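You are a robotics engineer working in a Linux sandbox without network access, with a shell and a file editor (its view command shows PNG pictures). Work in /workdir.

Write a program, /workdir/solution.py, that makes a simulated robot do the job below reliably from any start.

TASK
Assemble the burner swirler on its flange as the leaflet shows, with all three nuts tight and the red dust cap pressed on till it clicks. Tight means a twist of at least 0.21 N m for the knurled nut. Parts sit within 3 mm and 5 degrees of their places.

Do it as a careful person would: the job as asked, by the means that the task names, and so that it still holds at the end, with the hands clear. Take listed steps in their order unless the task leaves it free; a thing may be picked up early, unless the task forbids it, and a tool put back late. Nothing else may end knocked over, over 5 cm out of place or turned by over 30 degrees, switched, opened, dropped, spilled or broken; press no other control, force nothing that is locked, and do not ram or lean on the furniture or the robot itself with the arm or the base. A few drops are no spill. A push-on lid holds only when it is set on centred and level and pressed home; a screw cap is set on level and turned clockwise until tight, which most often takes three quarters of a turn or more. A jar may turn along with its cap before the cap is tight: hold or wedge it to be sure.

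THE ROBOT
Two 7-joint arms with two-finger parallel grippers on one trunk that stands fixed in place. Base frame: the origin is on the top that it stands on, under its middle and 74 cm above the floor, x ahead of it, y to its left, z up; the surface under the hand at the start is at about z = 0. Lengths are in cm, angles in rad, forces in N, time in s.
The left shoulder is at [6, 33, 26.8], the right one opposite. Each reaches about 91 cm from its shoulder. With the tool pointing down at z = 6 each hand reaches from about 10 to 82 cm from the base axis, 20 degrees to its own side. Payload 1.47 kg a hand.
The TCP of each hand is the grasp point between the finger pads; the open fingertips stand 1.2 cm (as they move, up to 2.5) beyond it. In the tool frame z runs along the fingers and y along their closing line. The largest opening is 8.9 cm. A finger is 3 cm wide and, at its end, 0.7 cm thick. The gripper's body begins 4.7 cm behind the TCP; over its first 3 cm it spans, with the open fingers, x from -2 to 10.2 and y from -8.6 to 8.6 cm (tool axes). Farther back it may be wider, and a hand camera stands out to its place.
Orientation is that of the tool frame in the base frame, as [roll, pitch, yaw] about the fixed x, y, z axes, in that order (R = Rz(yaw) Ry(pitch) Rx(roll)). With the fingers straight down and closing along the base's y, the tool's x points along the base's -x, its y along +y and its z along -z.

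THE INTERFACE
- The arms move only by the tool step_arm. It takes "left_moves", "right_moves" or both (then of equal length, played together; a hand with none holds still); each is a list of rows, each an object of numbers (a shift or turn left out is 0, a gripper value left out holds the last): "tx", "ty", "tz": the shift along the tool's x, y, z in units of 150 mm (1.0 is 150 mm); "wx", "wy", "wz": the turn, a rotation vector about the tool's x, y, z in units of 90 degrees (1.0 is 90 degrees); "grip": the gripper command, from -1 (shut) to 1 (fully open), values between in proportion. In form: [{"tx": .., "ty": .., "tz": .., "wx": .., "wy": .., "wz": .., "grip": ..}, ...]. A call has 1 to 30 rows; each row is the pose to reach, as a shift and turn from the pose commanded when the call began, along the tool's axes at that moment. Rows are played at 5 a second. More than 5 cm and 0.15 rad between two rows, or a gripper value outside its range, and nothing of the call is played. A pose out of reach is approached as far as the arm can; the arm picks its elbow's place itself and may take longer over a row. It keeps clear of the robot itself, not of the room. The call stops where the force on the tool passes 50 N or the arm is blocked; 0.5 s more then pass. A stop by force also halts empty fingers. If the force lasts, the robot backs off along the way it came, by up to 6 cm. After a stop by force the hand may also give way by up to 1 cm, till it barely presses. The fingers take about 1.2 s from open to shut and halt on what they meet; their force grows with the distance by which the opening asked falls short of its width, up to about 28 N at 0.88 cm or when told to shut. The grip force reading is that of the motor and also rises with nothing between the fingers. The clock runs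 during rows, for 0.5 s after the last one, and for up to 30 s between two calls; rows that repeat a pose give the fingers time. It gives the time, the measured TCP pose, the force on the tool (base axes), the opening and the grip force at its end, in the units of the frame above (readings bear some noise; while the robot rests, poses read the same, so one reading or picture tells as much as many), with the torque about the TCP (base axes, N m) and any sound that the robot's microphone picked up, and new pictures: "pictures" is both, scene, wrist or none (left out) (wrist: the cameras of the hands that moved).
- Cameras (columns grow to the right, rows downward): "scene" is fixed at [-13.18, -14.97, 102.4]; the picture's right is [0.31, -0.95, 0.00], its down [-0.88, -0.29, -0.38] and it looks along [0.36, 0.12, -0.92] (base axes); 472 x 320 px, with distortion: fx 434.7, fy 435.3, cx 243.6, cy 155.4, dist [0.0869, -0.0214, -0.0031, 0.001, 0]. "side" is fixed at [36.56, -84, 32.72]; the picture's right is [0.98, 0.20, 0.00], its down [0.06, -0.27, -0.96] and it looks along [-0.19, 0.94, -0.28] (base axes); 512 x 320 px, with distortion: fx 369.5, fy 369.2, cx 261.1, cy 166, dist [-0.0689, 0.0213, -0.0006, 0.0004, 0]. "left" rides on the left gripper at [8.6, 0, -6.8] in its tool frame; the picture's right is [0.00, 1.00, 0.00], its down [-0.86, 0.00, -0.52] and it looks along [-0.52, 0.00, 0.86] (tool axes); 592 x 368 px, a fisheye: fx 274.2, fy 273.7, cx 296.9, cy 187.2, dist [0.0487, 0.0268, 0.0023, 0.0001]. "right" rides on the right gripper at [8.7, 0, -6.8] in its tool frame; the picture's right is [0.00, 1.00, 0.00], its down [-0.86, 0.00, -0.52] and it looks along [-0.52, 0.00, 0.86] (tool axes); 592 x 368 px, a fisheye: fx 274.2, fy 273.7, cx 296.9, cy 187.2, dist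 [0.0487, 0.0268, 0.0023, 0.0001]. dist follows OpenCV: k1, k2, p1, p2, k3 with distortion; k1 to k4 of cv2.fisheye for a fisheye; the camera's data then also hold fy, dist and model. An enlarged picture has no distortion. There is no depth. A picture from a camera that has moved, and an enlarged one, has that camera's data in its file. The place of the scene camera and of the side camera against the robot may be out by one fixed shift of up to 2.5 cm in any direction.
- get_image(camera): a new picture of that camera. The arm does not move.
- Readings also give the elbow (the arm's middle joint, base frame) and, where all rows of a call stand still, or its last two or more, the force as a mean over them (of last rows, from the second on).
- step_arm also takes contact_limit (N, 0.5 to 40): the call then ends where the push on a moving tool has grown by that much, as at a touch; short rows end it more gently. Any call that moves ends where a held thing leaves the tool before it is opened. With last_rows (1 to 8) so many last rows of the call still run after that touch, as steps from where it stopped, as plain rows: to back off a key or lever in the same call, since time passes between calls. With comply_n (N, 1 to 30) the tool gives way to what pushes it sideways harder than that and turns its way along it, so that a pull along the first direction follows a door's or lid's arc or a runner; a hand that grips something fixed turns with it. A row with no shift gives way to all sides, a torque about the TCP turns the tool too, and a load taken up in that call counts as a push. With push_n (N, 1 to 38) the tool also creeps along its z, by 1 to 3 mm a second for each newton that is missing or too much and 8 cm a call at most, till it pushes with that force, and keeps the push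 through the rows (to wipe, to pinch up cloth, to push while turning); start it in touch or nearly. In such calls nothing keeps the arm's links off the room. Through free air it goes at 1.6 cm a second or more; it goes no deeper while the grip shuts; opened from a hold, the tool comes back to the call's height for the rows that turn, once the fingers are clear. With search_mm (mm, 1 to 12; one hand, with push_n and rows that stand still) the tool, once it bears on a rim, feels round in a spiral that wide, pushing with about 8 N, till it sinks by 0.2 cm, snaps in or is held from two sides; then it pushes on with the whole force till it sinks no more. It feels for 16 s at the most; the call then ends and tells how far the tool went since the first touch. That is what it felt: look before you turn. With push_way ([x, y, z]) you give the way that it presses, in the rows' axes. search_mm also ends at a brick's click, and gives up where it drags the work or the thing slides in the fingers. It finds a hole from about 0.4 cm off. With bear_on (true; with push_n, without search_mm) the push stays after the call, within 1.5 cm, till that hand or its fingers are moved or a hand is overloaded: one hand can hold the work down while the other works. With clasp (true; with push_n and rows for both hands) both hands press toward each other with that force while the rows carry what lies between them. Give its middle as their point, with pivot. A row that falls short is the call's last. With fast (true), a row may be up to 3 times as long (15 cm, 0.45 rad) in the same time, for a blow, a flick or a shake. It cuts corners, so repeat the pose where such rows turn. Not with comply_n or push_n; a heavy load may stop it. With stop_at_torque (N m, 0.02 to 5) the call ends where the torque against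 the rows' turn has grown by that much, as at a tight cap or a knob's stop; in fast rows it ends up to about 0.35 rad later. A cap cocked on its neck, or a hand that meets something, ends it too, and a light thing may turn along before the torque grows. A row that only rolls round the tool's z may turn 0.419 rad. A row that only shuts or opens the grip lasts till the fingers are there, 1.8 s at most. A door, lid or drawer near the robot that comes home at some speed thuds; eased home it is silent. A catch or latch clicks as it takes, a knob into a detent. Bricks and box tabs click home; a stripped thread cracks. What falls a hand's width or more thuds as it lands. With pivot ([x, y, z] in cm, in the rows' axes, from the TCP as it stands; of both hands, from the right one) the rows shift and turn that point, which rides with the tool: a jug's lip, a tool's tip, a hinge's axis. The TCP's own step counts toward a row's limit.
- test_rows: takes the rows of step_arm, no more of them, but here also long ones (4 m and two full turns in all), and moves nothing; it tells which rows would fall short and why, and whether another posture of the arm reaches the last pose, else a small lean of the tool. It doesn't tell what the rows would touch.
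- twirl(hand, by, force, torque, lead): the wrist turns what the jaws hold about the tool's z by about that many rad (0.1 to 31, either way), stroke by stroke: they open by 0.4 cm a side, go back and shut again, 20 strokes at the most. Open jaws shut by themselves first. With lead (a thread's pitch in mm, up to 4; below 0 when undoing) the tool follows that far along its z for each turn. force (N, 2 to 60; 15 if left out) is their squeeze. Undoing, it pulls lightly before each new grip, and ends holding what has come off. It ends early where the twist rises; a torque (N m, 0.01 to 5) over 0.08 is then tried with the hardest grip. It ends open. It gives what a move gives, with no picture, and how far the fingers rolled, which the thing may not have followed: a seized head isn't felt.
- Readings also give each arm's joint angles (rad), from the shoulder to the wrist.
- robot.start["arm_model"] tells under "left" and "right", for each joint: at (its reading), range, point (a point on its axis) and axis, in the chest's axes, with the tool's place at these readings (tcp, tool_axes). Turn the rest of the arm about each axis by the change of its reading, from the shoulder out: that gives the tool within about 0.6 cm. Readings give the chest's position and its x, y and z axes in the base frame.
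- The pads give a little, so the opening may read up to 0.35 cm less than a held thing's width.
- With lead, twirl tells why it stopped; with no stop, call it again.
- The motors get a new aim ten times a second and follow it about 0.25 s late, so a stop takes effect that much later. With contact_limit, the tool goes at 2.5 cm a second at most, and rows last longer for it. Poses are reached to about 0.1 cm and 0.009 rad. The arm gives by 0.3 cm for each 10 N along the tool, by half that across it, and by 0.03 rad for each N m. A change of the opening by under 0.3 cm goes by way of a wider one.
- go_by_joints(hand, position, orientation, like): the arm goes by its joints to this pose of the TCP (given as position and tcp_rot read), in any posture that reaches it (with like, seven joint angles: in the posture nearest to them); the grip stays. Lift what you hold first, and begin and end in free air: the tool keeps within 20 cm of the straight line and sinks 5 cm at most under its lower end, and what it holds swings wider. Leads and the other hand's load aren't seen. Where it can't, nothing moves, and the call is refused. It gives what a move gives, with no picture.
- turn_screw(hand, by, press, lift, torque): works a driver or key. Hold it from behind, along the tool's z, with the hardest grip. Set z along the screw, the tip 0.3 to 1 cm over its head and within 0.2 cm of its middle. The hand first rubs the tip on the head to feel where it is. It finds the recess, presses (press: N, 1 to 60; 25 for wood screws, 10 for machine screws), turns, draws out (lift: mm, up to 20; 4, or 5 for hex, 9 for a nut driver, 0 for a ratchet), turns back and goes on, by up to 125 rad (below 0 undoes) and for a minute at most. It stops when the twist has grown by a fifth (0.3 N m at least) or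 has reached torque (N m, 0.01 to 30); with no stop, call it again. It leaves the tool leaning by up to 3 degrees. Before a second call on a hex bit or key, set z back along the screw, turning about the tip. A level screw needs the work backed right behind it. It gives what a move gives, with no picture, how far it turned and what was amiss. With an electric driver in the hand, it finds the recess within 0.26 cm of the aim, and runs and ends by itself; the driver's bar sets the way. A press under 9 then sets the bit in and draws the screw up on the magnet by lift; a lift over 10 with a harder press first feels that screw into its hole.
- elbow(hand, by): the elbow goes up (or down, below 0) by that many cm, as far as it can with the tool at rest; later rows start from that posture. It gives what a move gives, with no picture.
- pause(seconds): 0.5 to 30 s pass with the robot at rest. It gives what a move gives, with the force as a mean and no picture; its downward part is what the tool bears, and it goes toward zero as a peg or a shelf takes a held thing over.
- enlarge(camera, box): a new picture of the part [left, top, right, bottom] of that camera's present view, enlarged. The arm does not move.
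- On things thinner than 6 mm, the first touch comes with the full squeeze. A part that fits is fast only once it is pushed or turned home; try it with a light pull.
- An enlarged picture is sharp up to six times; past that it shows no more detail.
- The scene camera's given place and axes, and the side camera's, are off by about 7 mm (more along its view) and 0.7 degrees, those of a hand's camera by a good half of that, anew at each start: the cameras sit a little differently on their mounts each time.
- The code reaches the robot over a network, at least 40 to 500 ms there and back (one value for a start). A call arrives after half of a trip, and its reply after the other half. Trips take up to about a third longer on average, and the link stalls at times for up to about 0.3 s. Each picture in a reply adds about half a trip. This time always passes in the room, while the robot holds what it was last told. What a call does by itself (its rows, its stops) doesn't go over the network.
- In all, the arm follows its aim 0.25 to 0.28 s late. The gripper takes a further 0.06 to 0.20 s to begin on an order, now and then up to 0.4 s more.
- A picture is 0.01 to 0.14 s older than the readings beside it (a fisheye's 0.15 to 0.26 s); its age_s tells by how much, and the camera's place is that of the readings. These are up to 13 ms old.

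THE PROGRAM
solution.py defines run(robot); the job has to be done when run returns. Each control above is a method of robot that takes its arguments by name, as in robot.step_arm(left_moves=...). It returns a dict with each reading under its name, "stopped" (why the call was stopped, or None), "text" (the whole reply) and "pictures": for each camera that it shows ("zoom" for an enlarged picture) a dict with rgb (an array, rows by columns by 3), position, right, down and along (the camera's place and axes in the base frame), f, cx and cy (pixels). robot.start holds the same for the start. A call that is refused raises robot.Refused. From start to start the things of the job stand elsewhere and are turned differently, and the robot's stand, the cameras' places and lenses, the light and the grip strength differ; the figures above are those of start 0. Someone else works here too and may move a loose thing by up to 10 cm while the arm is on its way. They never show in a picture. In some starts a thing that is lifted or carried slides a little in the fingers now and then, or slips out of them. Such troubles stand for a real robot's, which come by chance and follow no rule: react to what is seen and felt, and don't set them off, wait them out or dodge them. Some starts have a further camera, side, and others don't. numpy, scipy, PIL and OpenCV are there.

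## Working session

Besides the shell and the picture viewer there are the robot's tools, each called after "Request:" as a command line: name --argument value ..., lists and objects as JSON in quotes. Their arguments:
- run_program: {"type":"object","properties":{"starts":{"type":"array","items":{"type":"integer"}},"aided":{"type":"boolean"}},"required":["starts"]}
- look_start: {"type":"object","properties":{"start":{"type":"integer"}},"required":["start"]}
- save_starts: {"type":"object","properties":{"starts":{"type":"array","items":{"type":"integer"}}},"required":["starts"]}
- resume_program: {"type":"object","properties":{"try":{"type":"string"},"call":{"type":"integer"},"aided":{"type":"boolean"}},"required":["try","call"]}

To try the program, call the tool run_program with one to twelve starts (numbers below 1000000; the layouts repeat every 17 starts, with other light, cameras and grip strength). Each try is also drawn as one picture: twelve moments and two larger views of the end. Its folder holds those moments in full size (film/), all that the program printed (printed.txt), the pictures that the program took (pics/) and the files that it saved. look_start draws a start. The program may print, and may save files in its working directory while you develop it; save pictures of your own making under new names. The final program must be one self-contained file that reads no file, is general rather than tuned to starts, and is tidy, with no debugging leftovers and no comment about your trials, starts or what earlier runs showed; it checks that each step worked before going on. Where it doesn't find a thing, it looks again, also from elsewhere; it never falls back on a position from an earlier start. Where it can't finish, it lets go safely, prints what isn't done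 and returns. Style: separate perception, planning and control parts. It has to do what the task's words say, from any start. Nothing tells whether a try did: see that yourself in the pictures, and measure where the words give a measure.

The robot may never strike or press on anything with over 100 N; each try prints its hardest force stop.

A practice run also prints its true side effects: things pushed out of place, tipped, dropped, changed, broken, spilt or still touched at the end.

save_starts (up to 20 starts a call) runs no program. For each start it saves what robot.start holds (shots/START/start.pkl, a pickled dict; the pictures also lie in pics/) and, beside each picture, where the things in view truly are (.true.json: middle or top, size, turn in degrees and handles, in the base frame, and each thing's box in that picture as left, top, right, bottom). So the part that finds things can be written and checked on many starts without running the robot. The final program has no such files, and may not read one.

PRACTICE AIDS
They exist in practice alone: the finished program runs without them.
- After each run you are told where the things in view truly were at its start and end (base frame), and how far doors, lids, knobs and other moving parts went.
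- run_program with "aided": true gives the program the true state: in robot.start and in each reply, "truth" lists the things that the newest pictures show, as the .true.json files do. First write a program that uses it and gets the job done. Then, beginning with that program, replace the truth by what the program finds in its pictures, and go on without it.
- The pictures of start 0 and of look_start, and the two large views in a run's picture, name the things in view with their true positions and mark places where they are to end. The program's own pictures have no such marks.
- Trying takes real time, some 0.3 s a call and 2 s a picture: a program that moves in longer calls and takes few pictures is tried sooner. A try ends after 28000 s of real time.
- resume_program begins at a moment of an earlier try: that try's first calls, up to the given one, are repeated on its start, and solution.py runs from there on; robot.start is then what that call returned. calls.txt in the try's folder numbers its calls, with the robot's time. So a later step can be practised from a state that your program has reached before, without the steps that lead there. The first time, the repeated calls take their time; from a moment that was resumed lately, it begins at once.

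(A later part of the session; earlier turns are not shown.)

```bash
cd /workdir; cat src/27_loose.py; cat src/70_job.py
```

```text
# ======================================================================
# Perception of a part that has fallen: it may lie anywhere, any way round
# ======================================================================

def fill(mask, view, points, value):
    if view.shows(points).any():
        cv2.fillConvexPoly(mask, cv2.convexHull(view.pixels(points).astype(np.float32)).round().astype(np.int32), value)


def covered_by(view, shape, plates=True):
    """Where a picture shows a shape's solids; without plates, not the inside of their large, flat tops."""
    mask = np.zeros(view.rgb.shape[:2], np.uint8)
    solids = [(M, circle(r, 0, 32).points, h) for M, r, h in shape.drums]
    solids += [(M, oblong(*2 * half[:2], 0, 0.2).points, half[2]) for M, half in shape.blocks]
    for M, rim, h in sorted(solids, key=lambda solid: solid[0][2, 3] + solid[2]):
        top = apply(M, rim + h * UP)
        fill(mask, view, np.vstack([top, apply(M, rim - h * UP)]), 1)
        if not plates and np.abs(rim[:, :2]).max(0).min() > 4 and h < 1:
            fill(mask, view, top - 0.2 * unit(top - top.mean(0)), 0)
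    return cv2.dilate(mask, cv2.getStructuringElement(cv2.MORPH_ELLIPSE, (7, 7))) > 0


def new_edges(view, known, blur, rest=0.0):
    """The grain of a picture's clear edges, of which only the share rest is left where known things account for them."""
    grain = view.grain(blur)
    return grain * (grain ** 2).sum(2, keepdims=True) * np.where(covered_by(view, known, False), rest, 1).astype(np.float32)[..., None]


def likely_places(views, room, kind, known, near):
    """Points at which several wide views show something that the known shape does not account for, likeliest first."""
    cells = np.stack(np.meshgrid(*[np.arange(0, length, 0.7) for length in room.size], np.arange(0.4, 8.5, 0.8)), -1)
    cells = apply(room.table, cells[(cells[..., 2] < 2.7) | (known.distance(apply(room.table, cells[:, :, :1])) < 2)])
    cells = cells[(known.distance(cells) > 0.1) & (room.distance(cells) > -0.6)]
    total, count = np.zeros(len(cells)), np.zeros(len(cells))
    for view in views:
        free = unscreened(view) & ~covered_by(view, view.fingers)
        strength = np.linalg.norm(new_edges(view, known, 0.8, 0.1), axis=2) * free
        blur = 0.45 * kind.size() * view.lens.focal[0] / view.eye()[2, 3]
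        shown = view.shows(cells)
        shown[shown] = ~room.fixtures.hides(cells[shown], view.eye()[:3, 3])
        strength, seen = sample(cv2.GaussianBlur(np.dstack([strength, free]).astype(np.float32), (0, 0), blur), view.pixels(cells[shown])).T
        total[shown] += seen ** 2 * np.log(strength + 0.003)
        count[shown] += seen ** 2
    score = np.exp((total + 0.7 * np.log(0.005)) / (count + 0.7))
    score /= 1 + (np.linalg.norm((cells - near)[:, :2], axis=1) / 20) ** 2
    while score.max() > 0.004:
        best = cells[score.argmax()]
        yield best
        score[np.linalg.norm((cells - best)[:, :2], axis=1) < kind.size() + 1] = 0


def attitudes(kind):
    """Rotations that cover the ways in which a part can come to rest."""
    step = min(0.26 if kind.period else 0.2, 0.7 / kind.size())
    steepest = 0.3 if kind is COVER else PI / 2 if kind.reversible else PI
    for lean in np.linspace(0, steepest, int(steepest / step) + 1):
        for azimuth in np.linspace(0, 2 * PI, max(1, int(2 * PI * np.sin(lean) / step)), endpoint=False):
            for spin in np.arange(0, kind.period or step, step):
                yield about(2, azimuth) @ about(1, lean) @ about(2, spin - azimuth)


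def rough_poses(views, kind, middle, reach, known):
    """Poses, best first, of a part whose middle is within a few cm of middle, from close views."""
    cell = np.clip(0.08 * kind.size(), 0.12, 0.3)
    half = int(1.25 * kind.size() / cell) + 1
    cells = middle + np.stack(np.meshgrid(*[span(reach, 1.1 * cell)] * 3), -1).reshape(-1, 3)
    cells = cells[(cells[:, 2] > 0) & (known.distance(cells) > 0.1)]
    maps = []
    for view in views:
        scale = cell * view.lens.focal[0] / np.linalg.norm(view.eye()[:3, 3] - middle)
        grain = cv2.GaussianBlur(new_edges(view, known, max(0.7, 0.12 * scale), 0.3), (0, 0), 0.7 * scale)
        grain = cv2.resize(grain, None, fx=1 / scale, fy=1 / scale, interpolation=cv2.INTER_AREA)
        grain /= np.linalg.norm(grain, axis=2, keepdims=True) + 0.1
        index = np.clip((view.pixels(cells) / scale).astype(int), 0, np.array(grain.shape[1::-1]) - 1)
        maps.append((view, scale, np.pad(grain, ((half, half), (half, half), (0, 0))), index[:, 1], index[:, 0]))
    ranked = []
    for R in attitudes(kind):
        T, scores = pose(middle - R @ (kind.height / 2 * UP), R), 0
        for view, scale, grain, rows, columns in maps:
            pixels, normals = Outline(view, kind.shape, T).project(inverse(view.eye()) @ T)
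            spots = np.clip(((pixels - view.pixels(middle)) / scale).round().astype(int) + half, 0, 2 * half)
            template = np.zeros((2 * half + 1, 2 * half + 1, 2), np.float32)
            np.add.at(template, (spots[:, 1], spots[:, 0]), doubled(normals))
            length = np.linalg.norm(template, axis=2, keepdims=True)
            template /= np.maximum(length, 1) * (np.minimum(length, 1).sum() + 10)
            scores = scores + cv2.matchTemplate(grain, template, cv2.TM_CCORR)[rows, columns]
        scores[cells[:, 2] - middle[2] + apply(T, kind.shape.points)[:, 2].min() < -0.5] = 0
        ranked.append((scores.max(), moved(T, cells[scores.argmax()] - middle)))
    return [T for _, T in sorted(ranked, key=lambda entry: -entry[0])]


def settle_pose(views, kind, T, known):
    """A part's pose near T that fits close views; and which points of its outlines then lie on an edge."""
    for reaches in ((16, 12, 9), (9, 7, 5, 4)):
        pivot = pose(apply(T, kind.height / 2 * UP))

        def placed(x):
            return pivot @ twist(x) @ inverse(pivot) @ T

        x, hits = align([Outline(view, kind.shape, T, known) for view in views],
                        lambda x, outline: inverse(outline.view.eye()) @ placed(x), [0.4] * 3 + [0.2] * 3, reaches)
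        T = placed(x)
    return T, np.concatenate(hits)


def locate_anyhow(views, kind, middle, reach, known, seats=()):
    """The pose of a part whose middle is within a few cm of middle, and the share of its edges that close views show.

    seats: poses to be tried besides, in which it may enclose something known."""
    known, body = known.near(middle), kind.shape.corners()

    def depth(T):
        points = apply(T, body)
        return -min(known.distance(points).min(), points[:, 2].min())

    starts = [T for T in rough_poses(views, kind, middle, reach, known)[:80] if depth(T) < 0.75][:16]
    fits = [(T, hits) for T, hits in (settle_pose(views, kind, start, known) for start in starts)
            if depth(T) < 0.5 and known.distance(apply(T, kind.height / 2 * UP)) > 0.1]
    fits += [settle_pose(views, kind, seat, known) for seat in seats]
    T, hits = max((fit for fit in fits if len(fit[1]) > 15 * len(views)), key=lambda fit: (fit[1] - 0.5).sum(),
                  default=(pose(middle), np.zeros(1)))
    if kind.reversible and T[2, 2] < 0:
        T = T @ pose(kind.height * UP, about(0, PI))
    return T, hits.mean()


def filled_pockets(views, T):
    """The pose of the holder near T, either way round, and those of its pockets in which the views show a vane."""
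    T = max((locate(view, RACK.shape, T, 2.0, 0.12) for view in views), key=lambda fit: fit[1])[0]
    stocks = []
    for turned in (T, T @ standing(0, 0, 0, PI)):
        full = Thing(RACK, turned, [(VANE, pocket) for pocket in POCKETS]).solid()
        fits = [(pocket, *settle_pose(views, VANE, turned @ pocket, full)) for pocket in POCKETS]
        stocks.append((turned, [pocket for pocket, found, hits in fits if hits.mean() > 0.7 and apart(found, turned @ pocket) < 0.6]))
    return max(stocks, key=lambda stock: len(stock[1]))


def doubtful_vanes(views, flange, known):
    """The places of those vanes on the flange that are in sight, and that the views do not show standing upright."""
    fits = [(place, *settle_pose(views, VANE, flange.T @ place, known)) for kind, place in flange.carries if kind is VANE]
    return [place for place, T, hits in fits if len(hits) > 60 and (hits.mean() < 0.7 or lean_of(T) > 0.05)]


def come_to_rest(kind, T):
    """A pose that is all but square to the table, or all but on it, made quite so."""
    up = unit(np.where(np.abs(T[2, :3]) < 0.15 / kind.size(), 0, T[2, :3]))
    pivot = pose(apply(T, kind.height / 2 * UP))
    T = pivot @ twist([0, 0, 0, *np.cross(T[:3, :3] @ up, UP)]) @ inverse(pivot) @ T
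    lowest = apply(T, kind.shape.points)[:, 2].min()
    return raised(T, -lowest) if lowest < 0.25 else T


# ======================================================================
# The job
# ======================================================================

AWKWARD = 5.5   # the cost of a visit above which it pays to move the part to a better place first
TRIES = 20      # takings and looks again, for one part


def find_part(rig, kind, near):
    part = Thing(kind, near)
    search(rig, part)
    rig.room.things.append(part)


def stand_aside(hand):
    """Sets the held part down on the table and sees how it has come to rest."""
    laid = set_down(hand)
    found = examine(hand.rig, laid.kind, laid.middle())
    if not found:
        raise Lost(laid.kind, laid.T)
    hand.rig.room.things.append(found)


def recover(rig, trouble):
    """Clears the way for another try, and brings what is known of the room up to date."""
    print(f"Trying again: {trouble}.")
    for hand in rig.hands:
        back_off(hand)
    if isinstance(trouble, Missing):
        find_again(rig, trouble.thing)
    elif isinstance(trouble, Lost):
        find_part(rig, trouble.kind, trouble.T)
    elif isinstance(trouble, Askew):
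        rig.room.things.append(trouble.thing)
    elif isinstance(trouble, BadHold):
        stand_aside(next(hand for hand in rig.hands if hand.load))


def fetch(rig, kind, seats):
    """Takes a part as it is to be fitted or, where that cannot be, sets it upright in a better place."""
    if not rig.room.supplies(kind):
        find_part(rig, kind, seats[0].pose())
    for spots in rig.room.supplies(kind):
        direct = plan_transfer(rig.hands, kind, spots, seats)
        if not direct or direct.cost > AWKWARD:
            regrasp = next(filter(None, (plan_regrasp(rig.hands, kind, spot) for spot in spots)), None)
            if regrasp and (not direct or regrasp.cost < direct.cost - 2):
                rig.room.awkward.append(regrasp.spot.pose()[:3, 3])
                take(regrasp, kind)
                return stand_aside(regrasp.hand)
        if direct:
            return take(direct, kind)
    for hand in rig.hands:
        hand.shunned = []
    raise Missing(rig.room.supplies(kind)[0][0].thing)


def fit_one(rig, kind):
    """Fits one part and fastens it, unless an earlier step turns out to have come undone.

    The vanes go in slot by slot, anticlockwise: that leaves the fingers the most room."""
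    seats = rig.room.free_seats(kind)[:1 if kind is VANE else None]
    trouble, seat, rig.clicked, rig.room.awkward = None, None, False, []
    for hand in rig.hands:
        hand.shunned = []
    for _ in range(TRIES):
        try:
            if trouble:
                recover(rig, trouble)
                trouble = None
                if seat:
                    check_seated(rig, seat, kind)
            if not seat and not any(hand.load for hand in rig.hands):
                if rig.room.next_step() is not kind:
                    return
                if kind in (CONE, NOZZLE, COVER):
                    check_vanes(rig)
                fetch(rig, kind, seats)
            for hand in rig.hands:
                if hand.load:
                    seat = put(hand, seats)
            if seat:
                if kind is NUT:
                    tighten(rig, seat)
                if kind is CAP:
                    press_cap(rig, seat)
                return
        except Failed as failure:
            trouble = failure
            if isinstance(trouble, (Lost, Askew)):
                seat = None
    raise Failed(f"a {kind.name} could not be fitted" + f" ({trouble})" * bool(trouble))


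def assemble(rig):
    for _ in range(2 * sum(map(len, STEPS.values()))):
        if not (kind := rig.room.next_step()):
            return
        fit_one(rig, kind)
    raise Failed("the vanes do not stay in their slots")


def clear_hands(rig):
    """Sets down what is still held, and takes both hands away from the work."""
    for hand in rig.hands:
        with suppress(Failed):
            back_off(hand)
            if hand.load:
                set_down(hand)
    for flange in rig.room.of_kind(FLANGE):
        for hand in rig.hands:
            with suppress(Failed):
                hand.make_way(np.array([[*flange.T[:3, 3] + z * UP, 12] for z in (5, 15)]))


def run(robot):
    rig = Rig(robot)
    try:
        survey(rig)
        assemble(rig)
    except Failed as trouble:
        left = [kind.name for kind in STEPS if rig.room.free_seats(kind) or not rig.room.of_kind(FLANGE)]
        print(f"Not done: {trouble}. Still to be fitted: {', '.join(left) or 'nothing'}.")
    clear_hands(rig)
```

```bash
cd /workdir; cat src/60_skills.py
```

```text
# ======================================================================
# Control: taking, fitting, tightening and pressing
# ======================================================================

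CLEAR = 0.5         # the share of a thing's edges that a picture must show
PITCH = 0.125       # of the studs' thread
NUT_RUN = 0.85      # how far a nut goes down from where it is set on
TIGHT = 0.21        # N m


def reach_of(kind):
    """The radius that a close picture of a part has to take in."""
    return np.linalg.norm(kind.shape.points[:, :2], axis=1).max() + 0.5


def sight(hand, spot, close, also=()):
    """Corrects the pose of a spot's thing from a picture of all of it, or from a close one of the spot.

    also: further points that the picture is to show."""
    thing, kind = spot.thing, spot.thing.kind
    covered = hand.load and hand.load.kind is COVER
    local = close and kind in (FLANGE, RACK) and not covered
    frame = frame_round(spot.pose(), 4.3, 3.0) if local else frame_round(thing.T, reach_of(kind) + 0.7 * (not close), kind.height)
    view = hand.look(np.vstack([frame, *also]))
    if hand.load:
        sight_load(hand, view)
    reach = 0.35 if close else 1.0
    turn = 0.0 if local or not kind.period else 0.03 if covered else min(reach / kind.radius, 0.15)
    T, quality = locate(view, thing.shape(), thing.T, reach, turn, hand.screens(thing), spot.place[:3, 3] + 2 * UP if local else None)
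    if quality < CLEAR:
        hand.shunned.append(hand.joints())
        raise Missing(thing)
    thing.T = T


def sight_load(hand, view):
    """Corrects the pose of the held part, which may have slid, tipped or turned in the fingers."""
    load, kind = hand.load, hand.load.kind
    T, quality = locate_freely(view, kind.shape, view.tool @ load.T, (-2.2, 1.0), 0.05)
    if kind is COVER:
        T = T @ standing(0, 0, 0, wrap(yaw_of(locate(view, kind.shape, T, 0.3, 0.3)[0]) - yaw_of(T)))
        T, quality = locate_freely(view, kind.shape, T, (-0.2, 0.25), 0.05)
    if quality < CLEAR:
        raise BadHold(f"the {kind.name} does not show clearly in the fingers")
    load.T = inverse(view.tool) @ T


def come_down(visit, opening):
    """Brings the open fingers round a part, with one look from over it and one from just above; returns whether they got there."""
    hand, spot, way = visit.hand, visit.spot, visit.way
    hand.grip(opening)
    hand.travel(visit.q)
    sight(hand, spot, close=False)
    if not hand.move(visit.tool(visit.rise - 4), 0.6, contact_limit=6):
        hand.shunned.append(visit.q)
        raise Missing(spot.thing)
    sight(hand, spot, close=True)
    hand.centre(visit.tool(), 0.11, way)
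    hand.lift(-hand.height_over(visit.tool(), way), 0.35, way, contact_limit=5)
    return hand.height_over(visit.tool(), way) < 0.3


def take(visit, kind):
    """Grips a part, sees how it lies in the fingers while it still stands, and lifts it."""
    hand, spot = visit.hand, visit.spot
    width = kind.width_along((visit.turn @ visit.grasp)[:3, 1])
    there = come_down(visit, width + kind.play)
    if there:
        hand.grip(0)
    hand.rig.room.remove(spot)
    if not (there and hand.holds(width)):
        hand.shunned.append(visit.q)
        hand.grip(width + kind.play)
        hand.lift(visit.rise, 1.0, visit.way)
        raise Lost(kind, spot.pose())
    expected = inverse(hand.tool()) @ spot.pose()
    expected[1, 3] -= apply(expected, kind.height / 2 * UP)[1]
    view = hand.look(frame_round(hand.tool() @ expected, reach_of(kind), kind.height))
    T, quality = locate(view, kind.shape, view.tool @ expected, 0.25, 0.03 * bool(kind.period))
    hand.load = Thing(kind, inverse(view.tool) @ T if quality > CLEAR else expected)
    if not hand.lift(1.5, 0.5, visit.way, contact_limit=18):
        let_go(hand, visit.rise)
        raise Lost(kind, spot.pose())
    hand.lift(visit.rise - 1.5, way=visit.way)


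def let_go(hand, rise, gap=RELEASE):
    opening, hand.load = hand.load_width() + gap, None
    hand.grip(opening)
    hand.lift(rise)


def back_off(hand):
    """Takes a hand that is down among the parts straight up, clear of them."""
    if not hand.load and hand.opening() < 8 and hand.reading("finger_force") > 5:
        hand.grip(hand.opening() + RELEASE)
    if hand.aim[2, 3] < OVER_FLANGE + 3:
        hand.lift(min(OVER_FLANGE + 4 - hand.aim[2, 3], 7), 1.5)


def set_down(hand):
    """Sets the held part on a free place of the table, as near to upright as may be; returns it as it was meant to rest."""
    kind = hand.load.kind
    for _ in range(4):
        visit = plan_set_down(hand, hand.load)
        hand.travel(visit.q)
        with suppress(BadHold):
            sight_load(hand, hand.look(frame_round(hand.tool() @ hand.load.T, reach_of(kind) + 0.5, kind.height)))
        visit.grasp = inverse(hand.load.T)
        if shortfall(visit.tool(), hand.opening()) > 0.3:
            continue
        hand.move(visit.tool(2.0), 0.6, contact_limit=5)
        hand.lift(-hand.height_over(visit.tool()) - 1.0, 0.12, contact_limit=3)
        if hand.height_over(visit.tool()) < 1.7:
            let_go(hand, visit.rise)
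            return visit.spot.thing
        hand.shunned.append(visit.q)
        hand.lift(visit.rise - hand.height_over(visit.tool()))
    raise Failed(f"the {kind.name} could not be set down")


def line_up(hand, visit, close):
    """Corrects a visit from one picture of the held part and its seat."""
    kind = hand.load.kind
    sight(hand, visit.spot, close, [frame_round(hand.tool() @ hand.load.T, reach_of(kind), kind.height)])
    visit.grasp = inverse(hand.load.T)


def push_home(hand, visit):
    """Lowers the held part onto its seat, feeling round for it where it catches; returns whether it got there."""
    def home():
        hand.settle()
        return hand.height_over(visit.tool()) < 0.18

    hand.lift(-hand.height_over(visit.tool()) - 0.1, 0.2, contact_limit=5)
    for width in (2, 4):
        if home():
            return True
        hand.feel_in(width, 18 if hand.load.kind is CAP else 9)
    return home()


def put(hand, seats):
    """Fits the held part to one of seats, lets it go and checks it; returns that seat."""
    kind = hand.load.kind
    visit = plan_put(hand, hand.load, seats)
    if not visit:
        raise BadHold(f"the {hand.name} hand cannot bring the {kind.name} to its place")
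    hand.travel(visit.q)
    line_up(hand, visit, close=False)
    for _ in range(4):
        hand.move(visit.tool(kind.entry + 0.6), 0.6, contact_limit=6)
        line_up(hand, visit, close=True)
        hand.centre(visit.tool(), 0.06)
        if push_home(hand, visit):
            break
        hand.lift(kind.entry + 0.6 - hand.height_over(visit.tool()), 0.3)
    else:
        hand.lift(visit.rise - kind.entry - 0.6)
        raise BadHold(f"the {kind.name} does not go into its place")
    let_go(hand, visit.rise, kind.play / 2)
    check_seated(hand.rig, visit.spot, kind, hand)
    return visit.spot


def right_vane(rig, spot):
    """Tries to stand a vane that leans in its slot upright, by pinching its top."""
    if visit := plan_pinch(rig.hands, spot):
        with suppress(Missing, NoWay):
            if come_down(visit, PINCH):
                visit.hand.grip(0)
                visit.hand.grip(VANE.width + VANE.play)
        back_off(visit.hand)


def check_seated(rig, spot, kind, hand=None):
    """Checks that a part stands at a spot of the flange; only then it counts as there. Returns how far a nut has run down.

    hand: one that is over the spot, from which a single picture will do unless it leaves a doubt."""
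    flange, expected, run = spot.thing, Thing(kind, spot.pose()), NUT_RUN * (kind is NUT)

    def in_place(thing):
        miss = thing.middle() - expected.middle()
        return np.hypot(*miss[:2]) < 0.3 and -0.55 - run < miss[2] < 0.35 and lean_of(thing.T) < (0.07 if kind is VANE else 0.1)

    flange.carries = [(held, at) for held, at in flange.carries if held is not kind or apart(at, spot.place) > 0.1]
    found = None
    if hand:
        view = hand.look(frame_round(raised(expected.T, -run), reach_of(kind) + 0.3, kind.height + run))
        T, quality = locate_freely(view, kind.shape, raised(expected.T, -run / 2), (-0.3 - run / 2, 1.25), 0.15, flange.solid())
        found = Thing(kind, T) if quality > CLEAR else None
    if not (found and in_place(found)):
        found = examine(rig, kind, expected.middle())
        if kind is VANE and found and 0.07 <= lean_of(found.T) < 0.22 and apart(found.T, expected.T) < 0.4:
            right_vane(rig, spot)
            found = examine(rig, kind, expected.middle())
        if not found:
            raise Lost(kind, expected.T)
        if not in_place(found):
            raise Askew(found)
    sunk = np.clip(expected.middle()[2] - found.middle()[2], 0, run)
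    flange.carries.append((kind, raised(spot.place, -sunk)))
    return sunk


def check_vanes(rig):
    """Sees from all round that the vanes still stand upright: a touch tips one, and it stays so."""
    flange = rig.room.of_kind(FLANGE)[0]
    views = views_round(rig, flange.middle(), 15, frame_round(raised(flange.T, 1.0), 7.3, VANE.height))
    for place in doubtful_vanes(views, flange, known_shape(rig)) if views else ():
        check_seated(rig, Spot(flange, place), VANE)


def stroke(hand, middle, start, angle, step, torque=None):
    """Grips a nut, start rad short of the pose middle, and turns it clockwise; returns whether it stood that torque."""
    hand.roll(-start - wrap(yaw_of(middle) - yaw_of(hand.aim)), sink=hand.aim[2, 3] - middle[2, 3])
    hand.centre(pose(middle[:3, 3], hand.aim[:3, :3]), 0.14)
    hand.grip(0)
    if not hand.holds(NUT.width):
        raise Failed("the nut is not between the fingers")
    limit = {"stop_at_torque": torque + max(0.0, -float(hand.reading("moment")[2]))} if torque else {}
    stopped = hand.roll(angle, step, 0.04 + PITCH * angle / (2 * PI), **limit)
    hand.grip(NUT.width + RELEASE)
    return "torque" in str(stopped)


def pull_tight(hand, middle, roll):
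    """Brisk strokes, in which the pads ride over the knurl, tighten a nut; a slow one then tries the twist that it bears."""
    for margin in (0.02, 0.02, 0.02, 0.01, 0.01, 0.0, 0.0):
        for _ in range(2):
            stroke(hand, middle, roll, min(2 * roll, 1.64), 0.41)
        if stroke(hand, middle, roll, 0.6, 0.025, TIGHT + margin):
            return
    raise Failed("the nut does not bear the twist that is asked for")


def tighten(rig, spot):
    """Runs a nut down its stud, stroke by stroke, and tightens it."""
    visit, roll = plan_strokes(rig.hands, spot)
    hand = visit.hand
    if not come_down(visit, NUT.width + RELEASE):
        raise Failed("the fingers do not get round the nut")
    hand.lift(0.1 - NUT_RUN, 0.3)
    middle = visit.tool(0.1 - NUT_RUN)
    if not any(stroke(hand, middle, roll, 2 * roll, 0.41, 0.12) for _ in range(int(1.5 * PI * NUT_RUN / PITCH / roll))):
        raise Failed("the nut turns without coming tight")
    pull_tight(hand, middle, roll)
    hand.roll(-wrap(yaw_of(middle) - yaw_of(hand.aim)))
    hand.lift(visit.rise)
    if check_seated(rig, spot, NUT, hand) < NUT_RUN / 2:
        raise Failed("the nut has not come down on the cover")


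def press_cap(rig, spot):
    """Presses the cap home with the shut fingertips, harder each time till its click has been heard."""
    visit = plan_press(rig.hands, spot)
    hand = visit.hand
    hand.grip(0)
    hand.travel(visit.q)
    sight(hand, spot, close=False)
    for force in (25, 32, 39):
        hand.move(visit.tool(1.5), 0.6, contact_limit=6)
        hand.lift(-hand.height_over(visit.tool()) - 1.6, 0.1, contact_limit=force)
        hand.settle()
        hand.lift(1.5 - hand.height_over(visit.tool()))
        if rig.clicked:
            break
    hand.lift(visit.rise - 1.5)
    check_seated(rig, spot, CAP, hand)
    if not rig.clicked:
        raise Failed("the dust cap has not clicked")
```

```bash
cd /workdir; cat dev/f_trace.py; cat dev/lib.py; cat runs/033_start17/printed.txt | cut -c1-200 | head -40; wc runs/033_start17/trace.txt
```

```text
_real_run=run
def run(robot):
    import pickle,time,traceback,sys
    G=globals(); log=[]; rigs=[]; truth={}; t0=time.time()
    np.set_printoptions(precision=2,suppress=True,linewidth=200)
    out=open('trace.txt','w')
    def say(*a): print('%6.1f'%rigs[0].readings['clock'] if rigs else '',*a,file=out,flush=True)
    def caller(k=2):
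        f=sys._getframe(k); n=[]
        while f and len(n)<4:
            if f.f_code.co_name not in('wrapped','<listcomp>','<genexpr>','<lambda>'): n.append(f.f_code.co_name)
            f=f.f_back
        return n
    def wrap_(owner,name,after,before=None):
        real=G[name] if owner is None else getattr(owner,name)
        def wrapped(*a,**k):
            if before: before(*a,**k)
            r=real(*a,**k); after(r,*a,**k); return r
        if owner is None: G[name]=wrapped
        else: setattr(owner,name,wrapped)
    nothing=lambda *a,**k:None
    wrap_(Rig,'__init__',lambda r,s,*a:rigs.append(s))
    last={}
    def on_call(r,s,control,**a):
        last['n']=last.get('n',0)+1
        if r.get('truth'): last['truth']=r['truth']
        if r.get('heard'): say('HEARD',r['heard'],control,'call',last['n'])
        if r.get('stopped') and 'contact_limit' not in a and 'stop_at_torque' not in a: say('STOPPED',control,r['stopped'][:150])
        if r.get('pictures'): last['pic']=list(r['pictures'].values())[0]
    wrap_(Rig,'call',on_call)
    def on_look(v,hand,points=None):
        v.index=len(log); pic={k:x for k,x in last['pic'].items() if k!='rgb'}
        pic['jpg']=cv2.imencode('.jpg',last['pic']['rgb'][:,:,::-1],[1,97,cv2.IMWRITE_JPEG_SAMPLING_FACTOR,cv2.IMWRITE_JPEG_SAMPLING_FACTOR_444])[1]
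        log.append(dict(pic=pic,hand=hand.name,tool=v.tool,opening=v.opening,mount=hand.camera.mount,blue=hand.camera.blue,robot=v.robot,by=caller(),call=last['n'],
            things=[(t.kind.name,t.T,[(k.name,p) for k,p in t.carries]) for t in hand.rig.room.things],load=hand.load and (hand.load.kind.name,hand.load.T),truth=last.get('truth'),fits=[],
            table=(hand.rig.room.table,hand.rig.room.size),clock=hand.rig.readings['clock']))
    wrap_(Hand,'look',on_look)
    def on_locate(r,view,shape,T,*a,**k):
        by=caller()
        if 'calibrate_hand' in by: return
        d=(r[0]-T)[:3,3]; dy=wrap(yaw_of(r[0])-yaw_of(T))
        log[view.index]['fits'].append((by[0],T,r[0],r[1]))
        say('  see #%d %s/%s q=%.2f d=%s yaw %.3f lean %.3f'%(view.index,by[0],by[1],r[1],d,dy,lean_of(r[0])))
    wrap_(None,'locate',on_locate); wrap_(None,'locate_freely',on_locate)
    wrap_(None,'calibrate',lambda r,c,*a:say('calibrated q=%.2f'%r[1],r[0][:2,3]))
    def state(rig):
        return dict(table=rig.room.table,size=rig.room.size,clutter=rig.room.clutter,fixtures=(rig.room.fixtures.drums,rig.room.fixtures.blocks),call=last['n'],resting={h.name:h.resting for h in rig.hands},
          things=[(t.kind.name,t.T,[(k.name,p) for k,p in t.carries]) for t in rig.room.things],cams={h.name:(h.camera.mount,h.camera.blue) for h in rig.hands},readings={k:v for k,v in rig.readings.items() if k not in('pictures','truth')})
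    states=[]
    def on_survey(r,rig): say('survey',[(t.kind.name.split()[-1],t.T[:2,3].round(1).tolist()) for t in rig.room.things])
    wrap_(None,'survey',on_survey)
    def told(word,v,kind=None):
        if not v: return say('==',word,'NONE')
        say('== %s: %s at %s lean %.0f pitch %.0f heading %.0f %scost %.1f call %d'%(word,v.hand.name,v.spot.pose()[:3,3],np.degrees(lean_of(v.spot.pose())),np.degrees(pitch_of(v.tool())),np.degrees(yaw_of(v.tool())),'w %.1f '%kind.width_along((v.turn@v.grasp)[:3,1]) if kind else '',v.cost,last['n']))
    wrap_(None,'plan_transfer',lambda r,hands,kind,*a:told(kind.name,r),lambda hands,*a:states.append(state(hands[0].rig)))
    wrap_(None,'plan_regrasp',lambda r,hands,kind,*a:told('regrasp '+kind.name,r,kind))
    wrap_(None,'plan_set_down',lambda r,*a:told('set down',r))
    wrap_(None,'plan_strokes',lambda r,*a:told('tighten roll %.1f'%r[1],r[0]))
    def on_anyhow(r,views,kind,middle,*a):
        c=apply(r[0],kind.height/2*UP); ts=[t for t in last.get('truth') or [] if kind.name.split()[-1] in t['name'] and 'holder' not in t['name']]
        t=min(ts,key=lambda t:np.linalg.norm(c-t['centre']),default=None)
        log[views[0].index]['fits'].append(('anyhow',kind.name,r[0],r[1]))
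        say('  EXAMINED',kind.name,'#%s'%[v.index for v in views],'near',middle,'q=%.2f'%r[1],'at',c,'lean %.0f'%np.degrees(lean_of(r[0])),*(('truth',np.array(t['centre']),t.get('tilt')) if t else ()))
    wrap_(None,'locate_anyhow',on_anyhow)
    wrap_(None,'search',lambda r,rig,t:say('  FOUND',t.kind.name,t.middle()),lambda rig,t:say('  SEARCH',t.kind.name,t.middle(),'call',last['n']))
    def on_centre(r,h,T,*a):
        if caller()[0]!='stroke': say('  centred',(h.tool()-T)[:3,3],'calls',last['n']-last['c'])
    wrap_(Hand,'centre',on_centre,lambda *a:last.update(c=last['n']))
    def on_lift(r,h,height,*a,**k):
        if 'contact_limit' in k and (height<0 or not r): say('  %s by %.2f limit %s ->'%(caller()[0],height,k['contact_limit']),'ok' if r else 'stop',h.tool()[:3,3],'F',h.reading('force'))
    wrap_(Hand,'lift',on_lift)
    wrap_(Hand,'feel_in',lambda r,h,*a:say('  felt',a,h.tool()[:3,3],h.reading('force'),h.rig.readings['stopped'],[(k,v) for k,v in h.rig.readings.items() if not k.startswith(('left','right','chest','clock','text','stopped','pictures','truth'))]))
    wrap_(None,'push_home',lambda r,h,v:say('  home' if r else '  NOT HOME','over %.2f'%h.height_over(v.tool()),'off',(h.tool()-v.tool())[:2,3],'F',h.reading('force'),'w',h.opening()))
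    wrap_(Hand,'grip',lambda r,h,w:say('  shut',h.opening(),h.reading('finger_force')) if w==0 and caller()[0]!='stroke' else None)
    def on_turn(r,h,angle,step=0,sink=0,**k):
        if step: say('  stroke %.2f/%.2f lim %.2f turned %.2f'%(angle,step,k.get('stop_at_torque',0),(last['yaw']-yaw_of(h.tool())+.3)%(2*PI)-.3),'STOP' if r else '',h.tool()[:3,3],'F',h.reading('force'),'M %.2f w %.2f'%(h.reading('moment')[2],h.opening()))
    wrap_(Hand,'roll',on_turn,lambda h,*a,**k:last.update(yaw=yaw_of(h.tool())))
    def on_fail(r,s,*a):
        say('FAILED-RAISED',str(s)[:260],caller(3))
        if rigs[0].room.mapped():
            f=sys._getframe(2); states.append(dict(state(rigs[0]),failed=str(s),trail={h.name:h.trail for h in rigs[0].hands},
                                local={k:v for k,v in f.f_locals.items() if isinstance(v,(np.ndarray,float,int,str))}))
    Failed.__init__=(lambda real:lambda s,*a:(real(s,*a),on_fail(None,s))[0])(Exception.__init__)
    if 'RESUME' in G:
        import base64,zlib
        st0,S=pickle.loads(zlib.decompress(base64.b85decode(RESUME)))
        class Proxy:
            start={**st0,**{k:v for k,v in robot.start.items() if k not in('pictures','arm_model')}}
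            def __getattr__(s,k): return getattr(real_robot,k)
        for p in st0['pictures'].values(): p['rgb']=np.zeros(p['rgb'],np.uint8)
        real_robot,robot=robot,Proxy()
        K={k.name:k for k in (FLANGE,RACK,VANE,CONE,NOZZLE,COVER,NUT,RING,CAP)}
        def restore(rig):
            last['n']=S['call']
            rig.readings=S['readings']
            rig.room=Room(S['table'],S['size'],Shape(drums=S['fixtures'][0],blocks=S['fixtures'][1]),S['clutter'],[Thing(K[n],T,[(K[k],p) for k,p in c]) for n,T,c in S['things']])
            for h in rig.hands: h.camera.mount,h.camera.blue=S['cams'][h.name]; h.aim=h.tool(); h.resting=S.get('resting',{}).get(h.name,False)
        G['survey']=restore
    try: _real_run(robot)
    except Exception as e: traceback.print_exc(file=out); print('CRASH',repr(e)[:100],[f.name for f in traceback.extract_tb(e.__traceback__) if f.name!='wrapped'][-4:])
    finally:
        pickle.dump(dict(start={k:v for k,v in (FULLSTART if 'FULLSTART' in G else robot.start).items()},log=log,states=states),open('trace.pkl','wb'))
        print('calls',last['n'],'real %.0f'%(time.time()-t0))
        say('END calls %d pictures %d cpu %.0f real %.0f'%(last['n'],len(log),time.process_time(),time.time()-t0))
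import glob,pickle,sys,time
for _f in sorted(glob.glob('/workdir/src/*.py')): exec(compile(open(_f).read(),_f,'exec'))
np.set_printoptions(precision=2,suppress=True,linewidth=170)
def rundir(n): return glob.glob(f'/workdir/runs/{n:03d}_*')[0]
def sheet(ims,cols,w=None,path='/workdir/tmp/a.png'):
    if w: ims=[cv2.resize(i,(w,int(i.shape[0]*w/i.shape[1])),interpolation=cv2.INTER_AREA) for i in ims]
    H=max(i.shape[0] for i in ims); W=max(i.shape[1] for i in ims); rows=-(-len(ims)//cols)
    o=np.zeros((rows*H,cols*W,3),np.uint8)
    for k,i in enumerate(ims): o[k//cols*H:k//cols*H+i.shape[0],k%cols*W:k%cols*W+i.shape[1]]=i if i.ndim==3 else i[...,None]
    cv2.imwrite(path,o[:,:,::-1])
def survey(n,run='01[678]'):
    return pickle.load(open(sorted(glob.glob(f'/workdir/runs/{run}_start{n}/survey.pkl'))[0],'rb'))
SURVEYS=list(range(17))+[17,19,23,33]
def readtool(r,h): return pose(r[h+'_position'],Rotation.from_euler('xyz',r[h+'_tcp_rot']).as_matrix())
def load_views(n,run='01[678]'):
    d=survey(n,run); st=d['start']
    cams={h:Camera(st['pictures'][h],readtool(st,h)) for h in HANDS}
    arms={h:Arm(st['arm_model'][h],st['chest position']) for h in HANDS}
    views=[]
    for e in d['log']:
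        r=e['readings']; h=e['hand']
        v=View(e['pic'],cams[h],readtool(r,h),r[h+'_opening']); v.hand=h; v.tag=e['tag']
        v.robot=np.vstack([pole_balls()]+[body_balls(arms[k],np.array(r[k+'_joint angles']),r[k+'_opening']) for k in HANDS])
        views.append(v)
    for h in HANDS: cams[h].blue=table_blueness([v for v in views if v.hand==h and v.tag=='s1'])
    return d,cams,arms,views
def truth_of(d,name): return [t for t in d['truth'] if name in t['name']]
def peak(tv,kind,inside):
    s,y=tv.match(kind,inside); i=np.unravel_index(s.argmax(),s.shape)
    return standing(*tv.place(i),yaw_of(tv.T)+y[i]),s[i]
def draw(view,pts,im=None,col=(0,255,0),r=1):
    im=np.ascontiguousarray(view.rgb.astype(np.uint8)) if im is None else im
    ok=view.shows(pts)
    for p in view.pixels(pts[ok]): cv2.circle(im,(int(p[0]*16),int(p[1]*16)),int(r*16),col,-1,cv2.LINE_AA,4)
    return im
def wire(shape):
    out=[]
    for M,h in shape.blocks:
        for ax in range(3):
            o=[a for a in range(3) if a!=ax]
            for s1 in(-1,1):
                for s2 in(-1,1):
                    p=np.zeros((40,3)); p[:,ax]=np.linspace(-h[ax],h[ax],40); p[:,o[0]]=s1*h[o[0]]; p[:,o[1]]=s2*h[o[1]]; out.append(apply(M,p))
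    return np.vstack(out)
def calibrated(n,run):
    d,cams,arms,views=load_views(n,run)
    room,top=map_room(views[:8],KIT[:1]); F=room.things[0].T
    for h in HANDS:
        vs=[v for v in views if v.hand==h and v.tag=='cal']
        if vs:
            best=max([locate(v,FLANGE.shape,F,1.2,PI/3) for v in vs[:2]],key=lambda f:f[1])
            calibrate(cams[h],vs,FLANGE.shape,best[0])
    return d,cams,arms,[v for v in views if v.tag!='cal']

NAMES={'burner flange':FLANGE,'hub cone':CONE,'fuel nozzle':NOZZLE,'outlet cover':COVER,'copper seal ring':RING,'knurled nut':NUT}
def report(d,room):
    out=[]
    for th in room.things:
        ts=[t for t in d['truth'] if NAMES.get(t['name']) is th.kind]
        e=min([np.linalg.norm(th.T[:2,3]-t['centre'][:2]) for t in ts],default=9)
        out.append('%s %.2f %s'%(th.kind.name.split()[-1],getattr(th,'score',0),'%.1f'%e if e<2 else th.T[:2,3].round(1)))
    return ' | '.join(out)
KINDS={k.name:k for k in (FLANGE,RACK,VANE,CONE,NOZZLE,COVER,NUT,RING,CAP)}
def trace(run,start=None):
    f=glob.glob(f'/workdir/runs/{run:03d}_start{start if start is not None else "*"}/trace.pkl')[0]
    return pickle.load(open(f,'rb'))
def things_of(l): return [Thing(KINDS[n],T,[(KINDS[k],p) for k,p in c]) for n,T,c in l]
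def view_of(d,i):
    e=d['log'][i]; st=d['start']; h=e['hand']
    cam=Camera(st['pictures'][h],readtool(st,h)); cam.mount=e['mount']; cam.blue=e['blue']
    pic=dict(e['pic']); pic['rgb']=cv2.imdecode(pic['jpg'],1)[:,:,::-1]
    v=View(pic,cam,e['tool'],e['opening'],e['robot']); v.e=e; v.things=things_of(e['things']); v.load=e['load'] and Thing(KINDS[e['load'][0]],e['load'][1]); return v
def overlay(v,load=True):
    im=np.ascontiguousarray(v.rgb.astype(np.uint8))
    for by,T0,T,q in v.e['fits']:
        if by=='sight_load': sh=v.load.kind.shape
        else:
            c=[t for t in v.things if np.allclose(t.T,T0)]
            sh=c[0].shape() if c and by!='check_seated' else [t for t in v.things if t.kind is FLANGE][0].carries[-1][0].shape
        o=Outline(v,sh,T); im=draw(v,apply(T,o.points),im,(0,255,0) if by!='sight_load' else (255,0,255),1.0)
    return im
def held_truth(e):
    ts=[t for t in e['truth'] or [] if np.linalg.norm(np.array(t['centre'])-e['tool'][:3,3])<5.0]
    return min(ts,key=lambda t:np.linalg.norm(np.array(t['centre'])-e['tool'][:3,3]),default=None)
Trying again: the vane is gone from the fingers or its place.
Trying again: the vane does not show clearly in the fingers.
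calls 731 real 1447
  274  3799 22109 runs/033_start17/trace.txt
```

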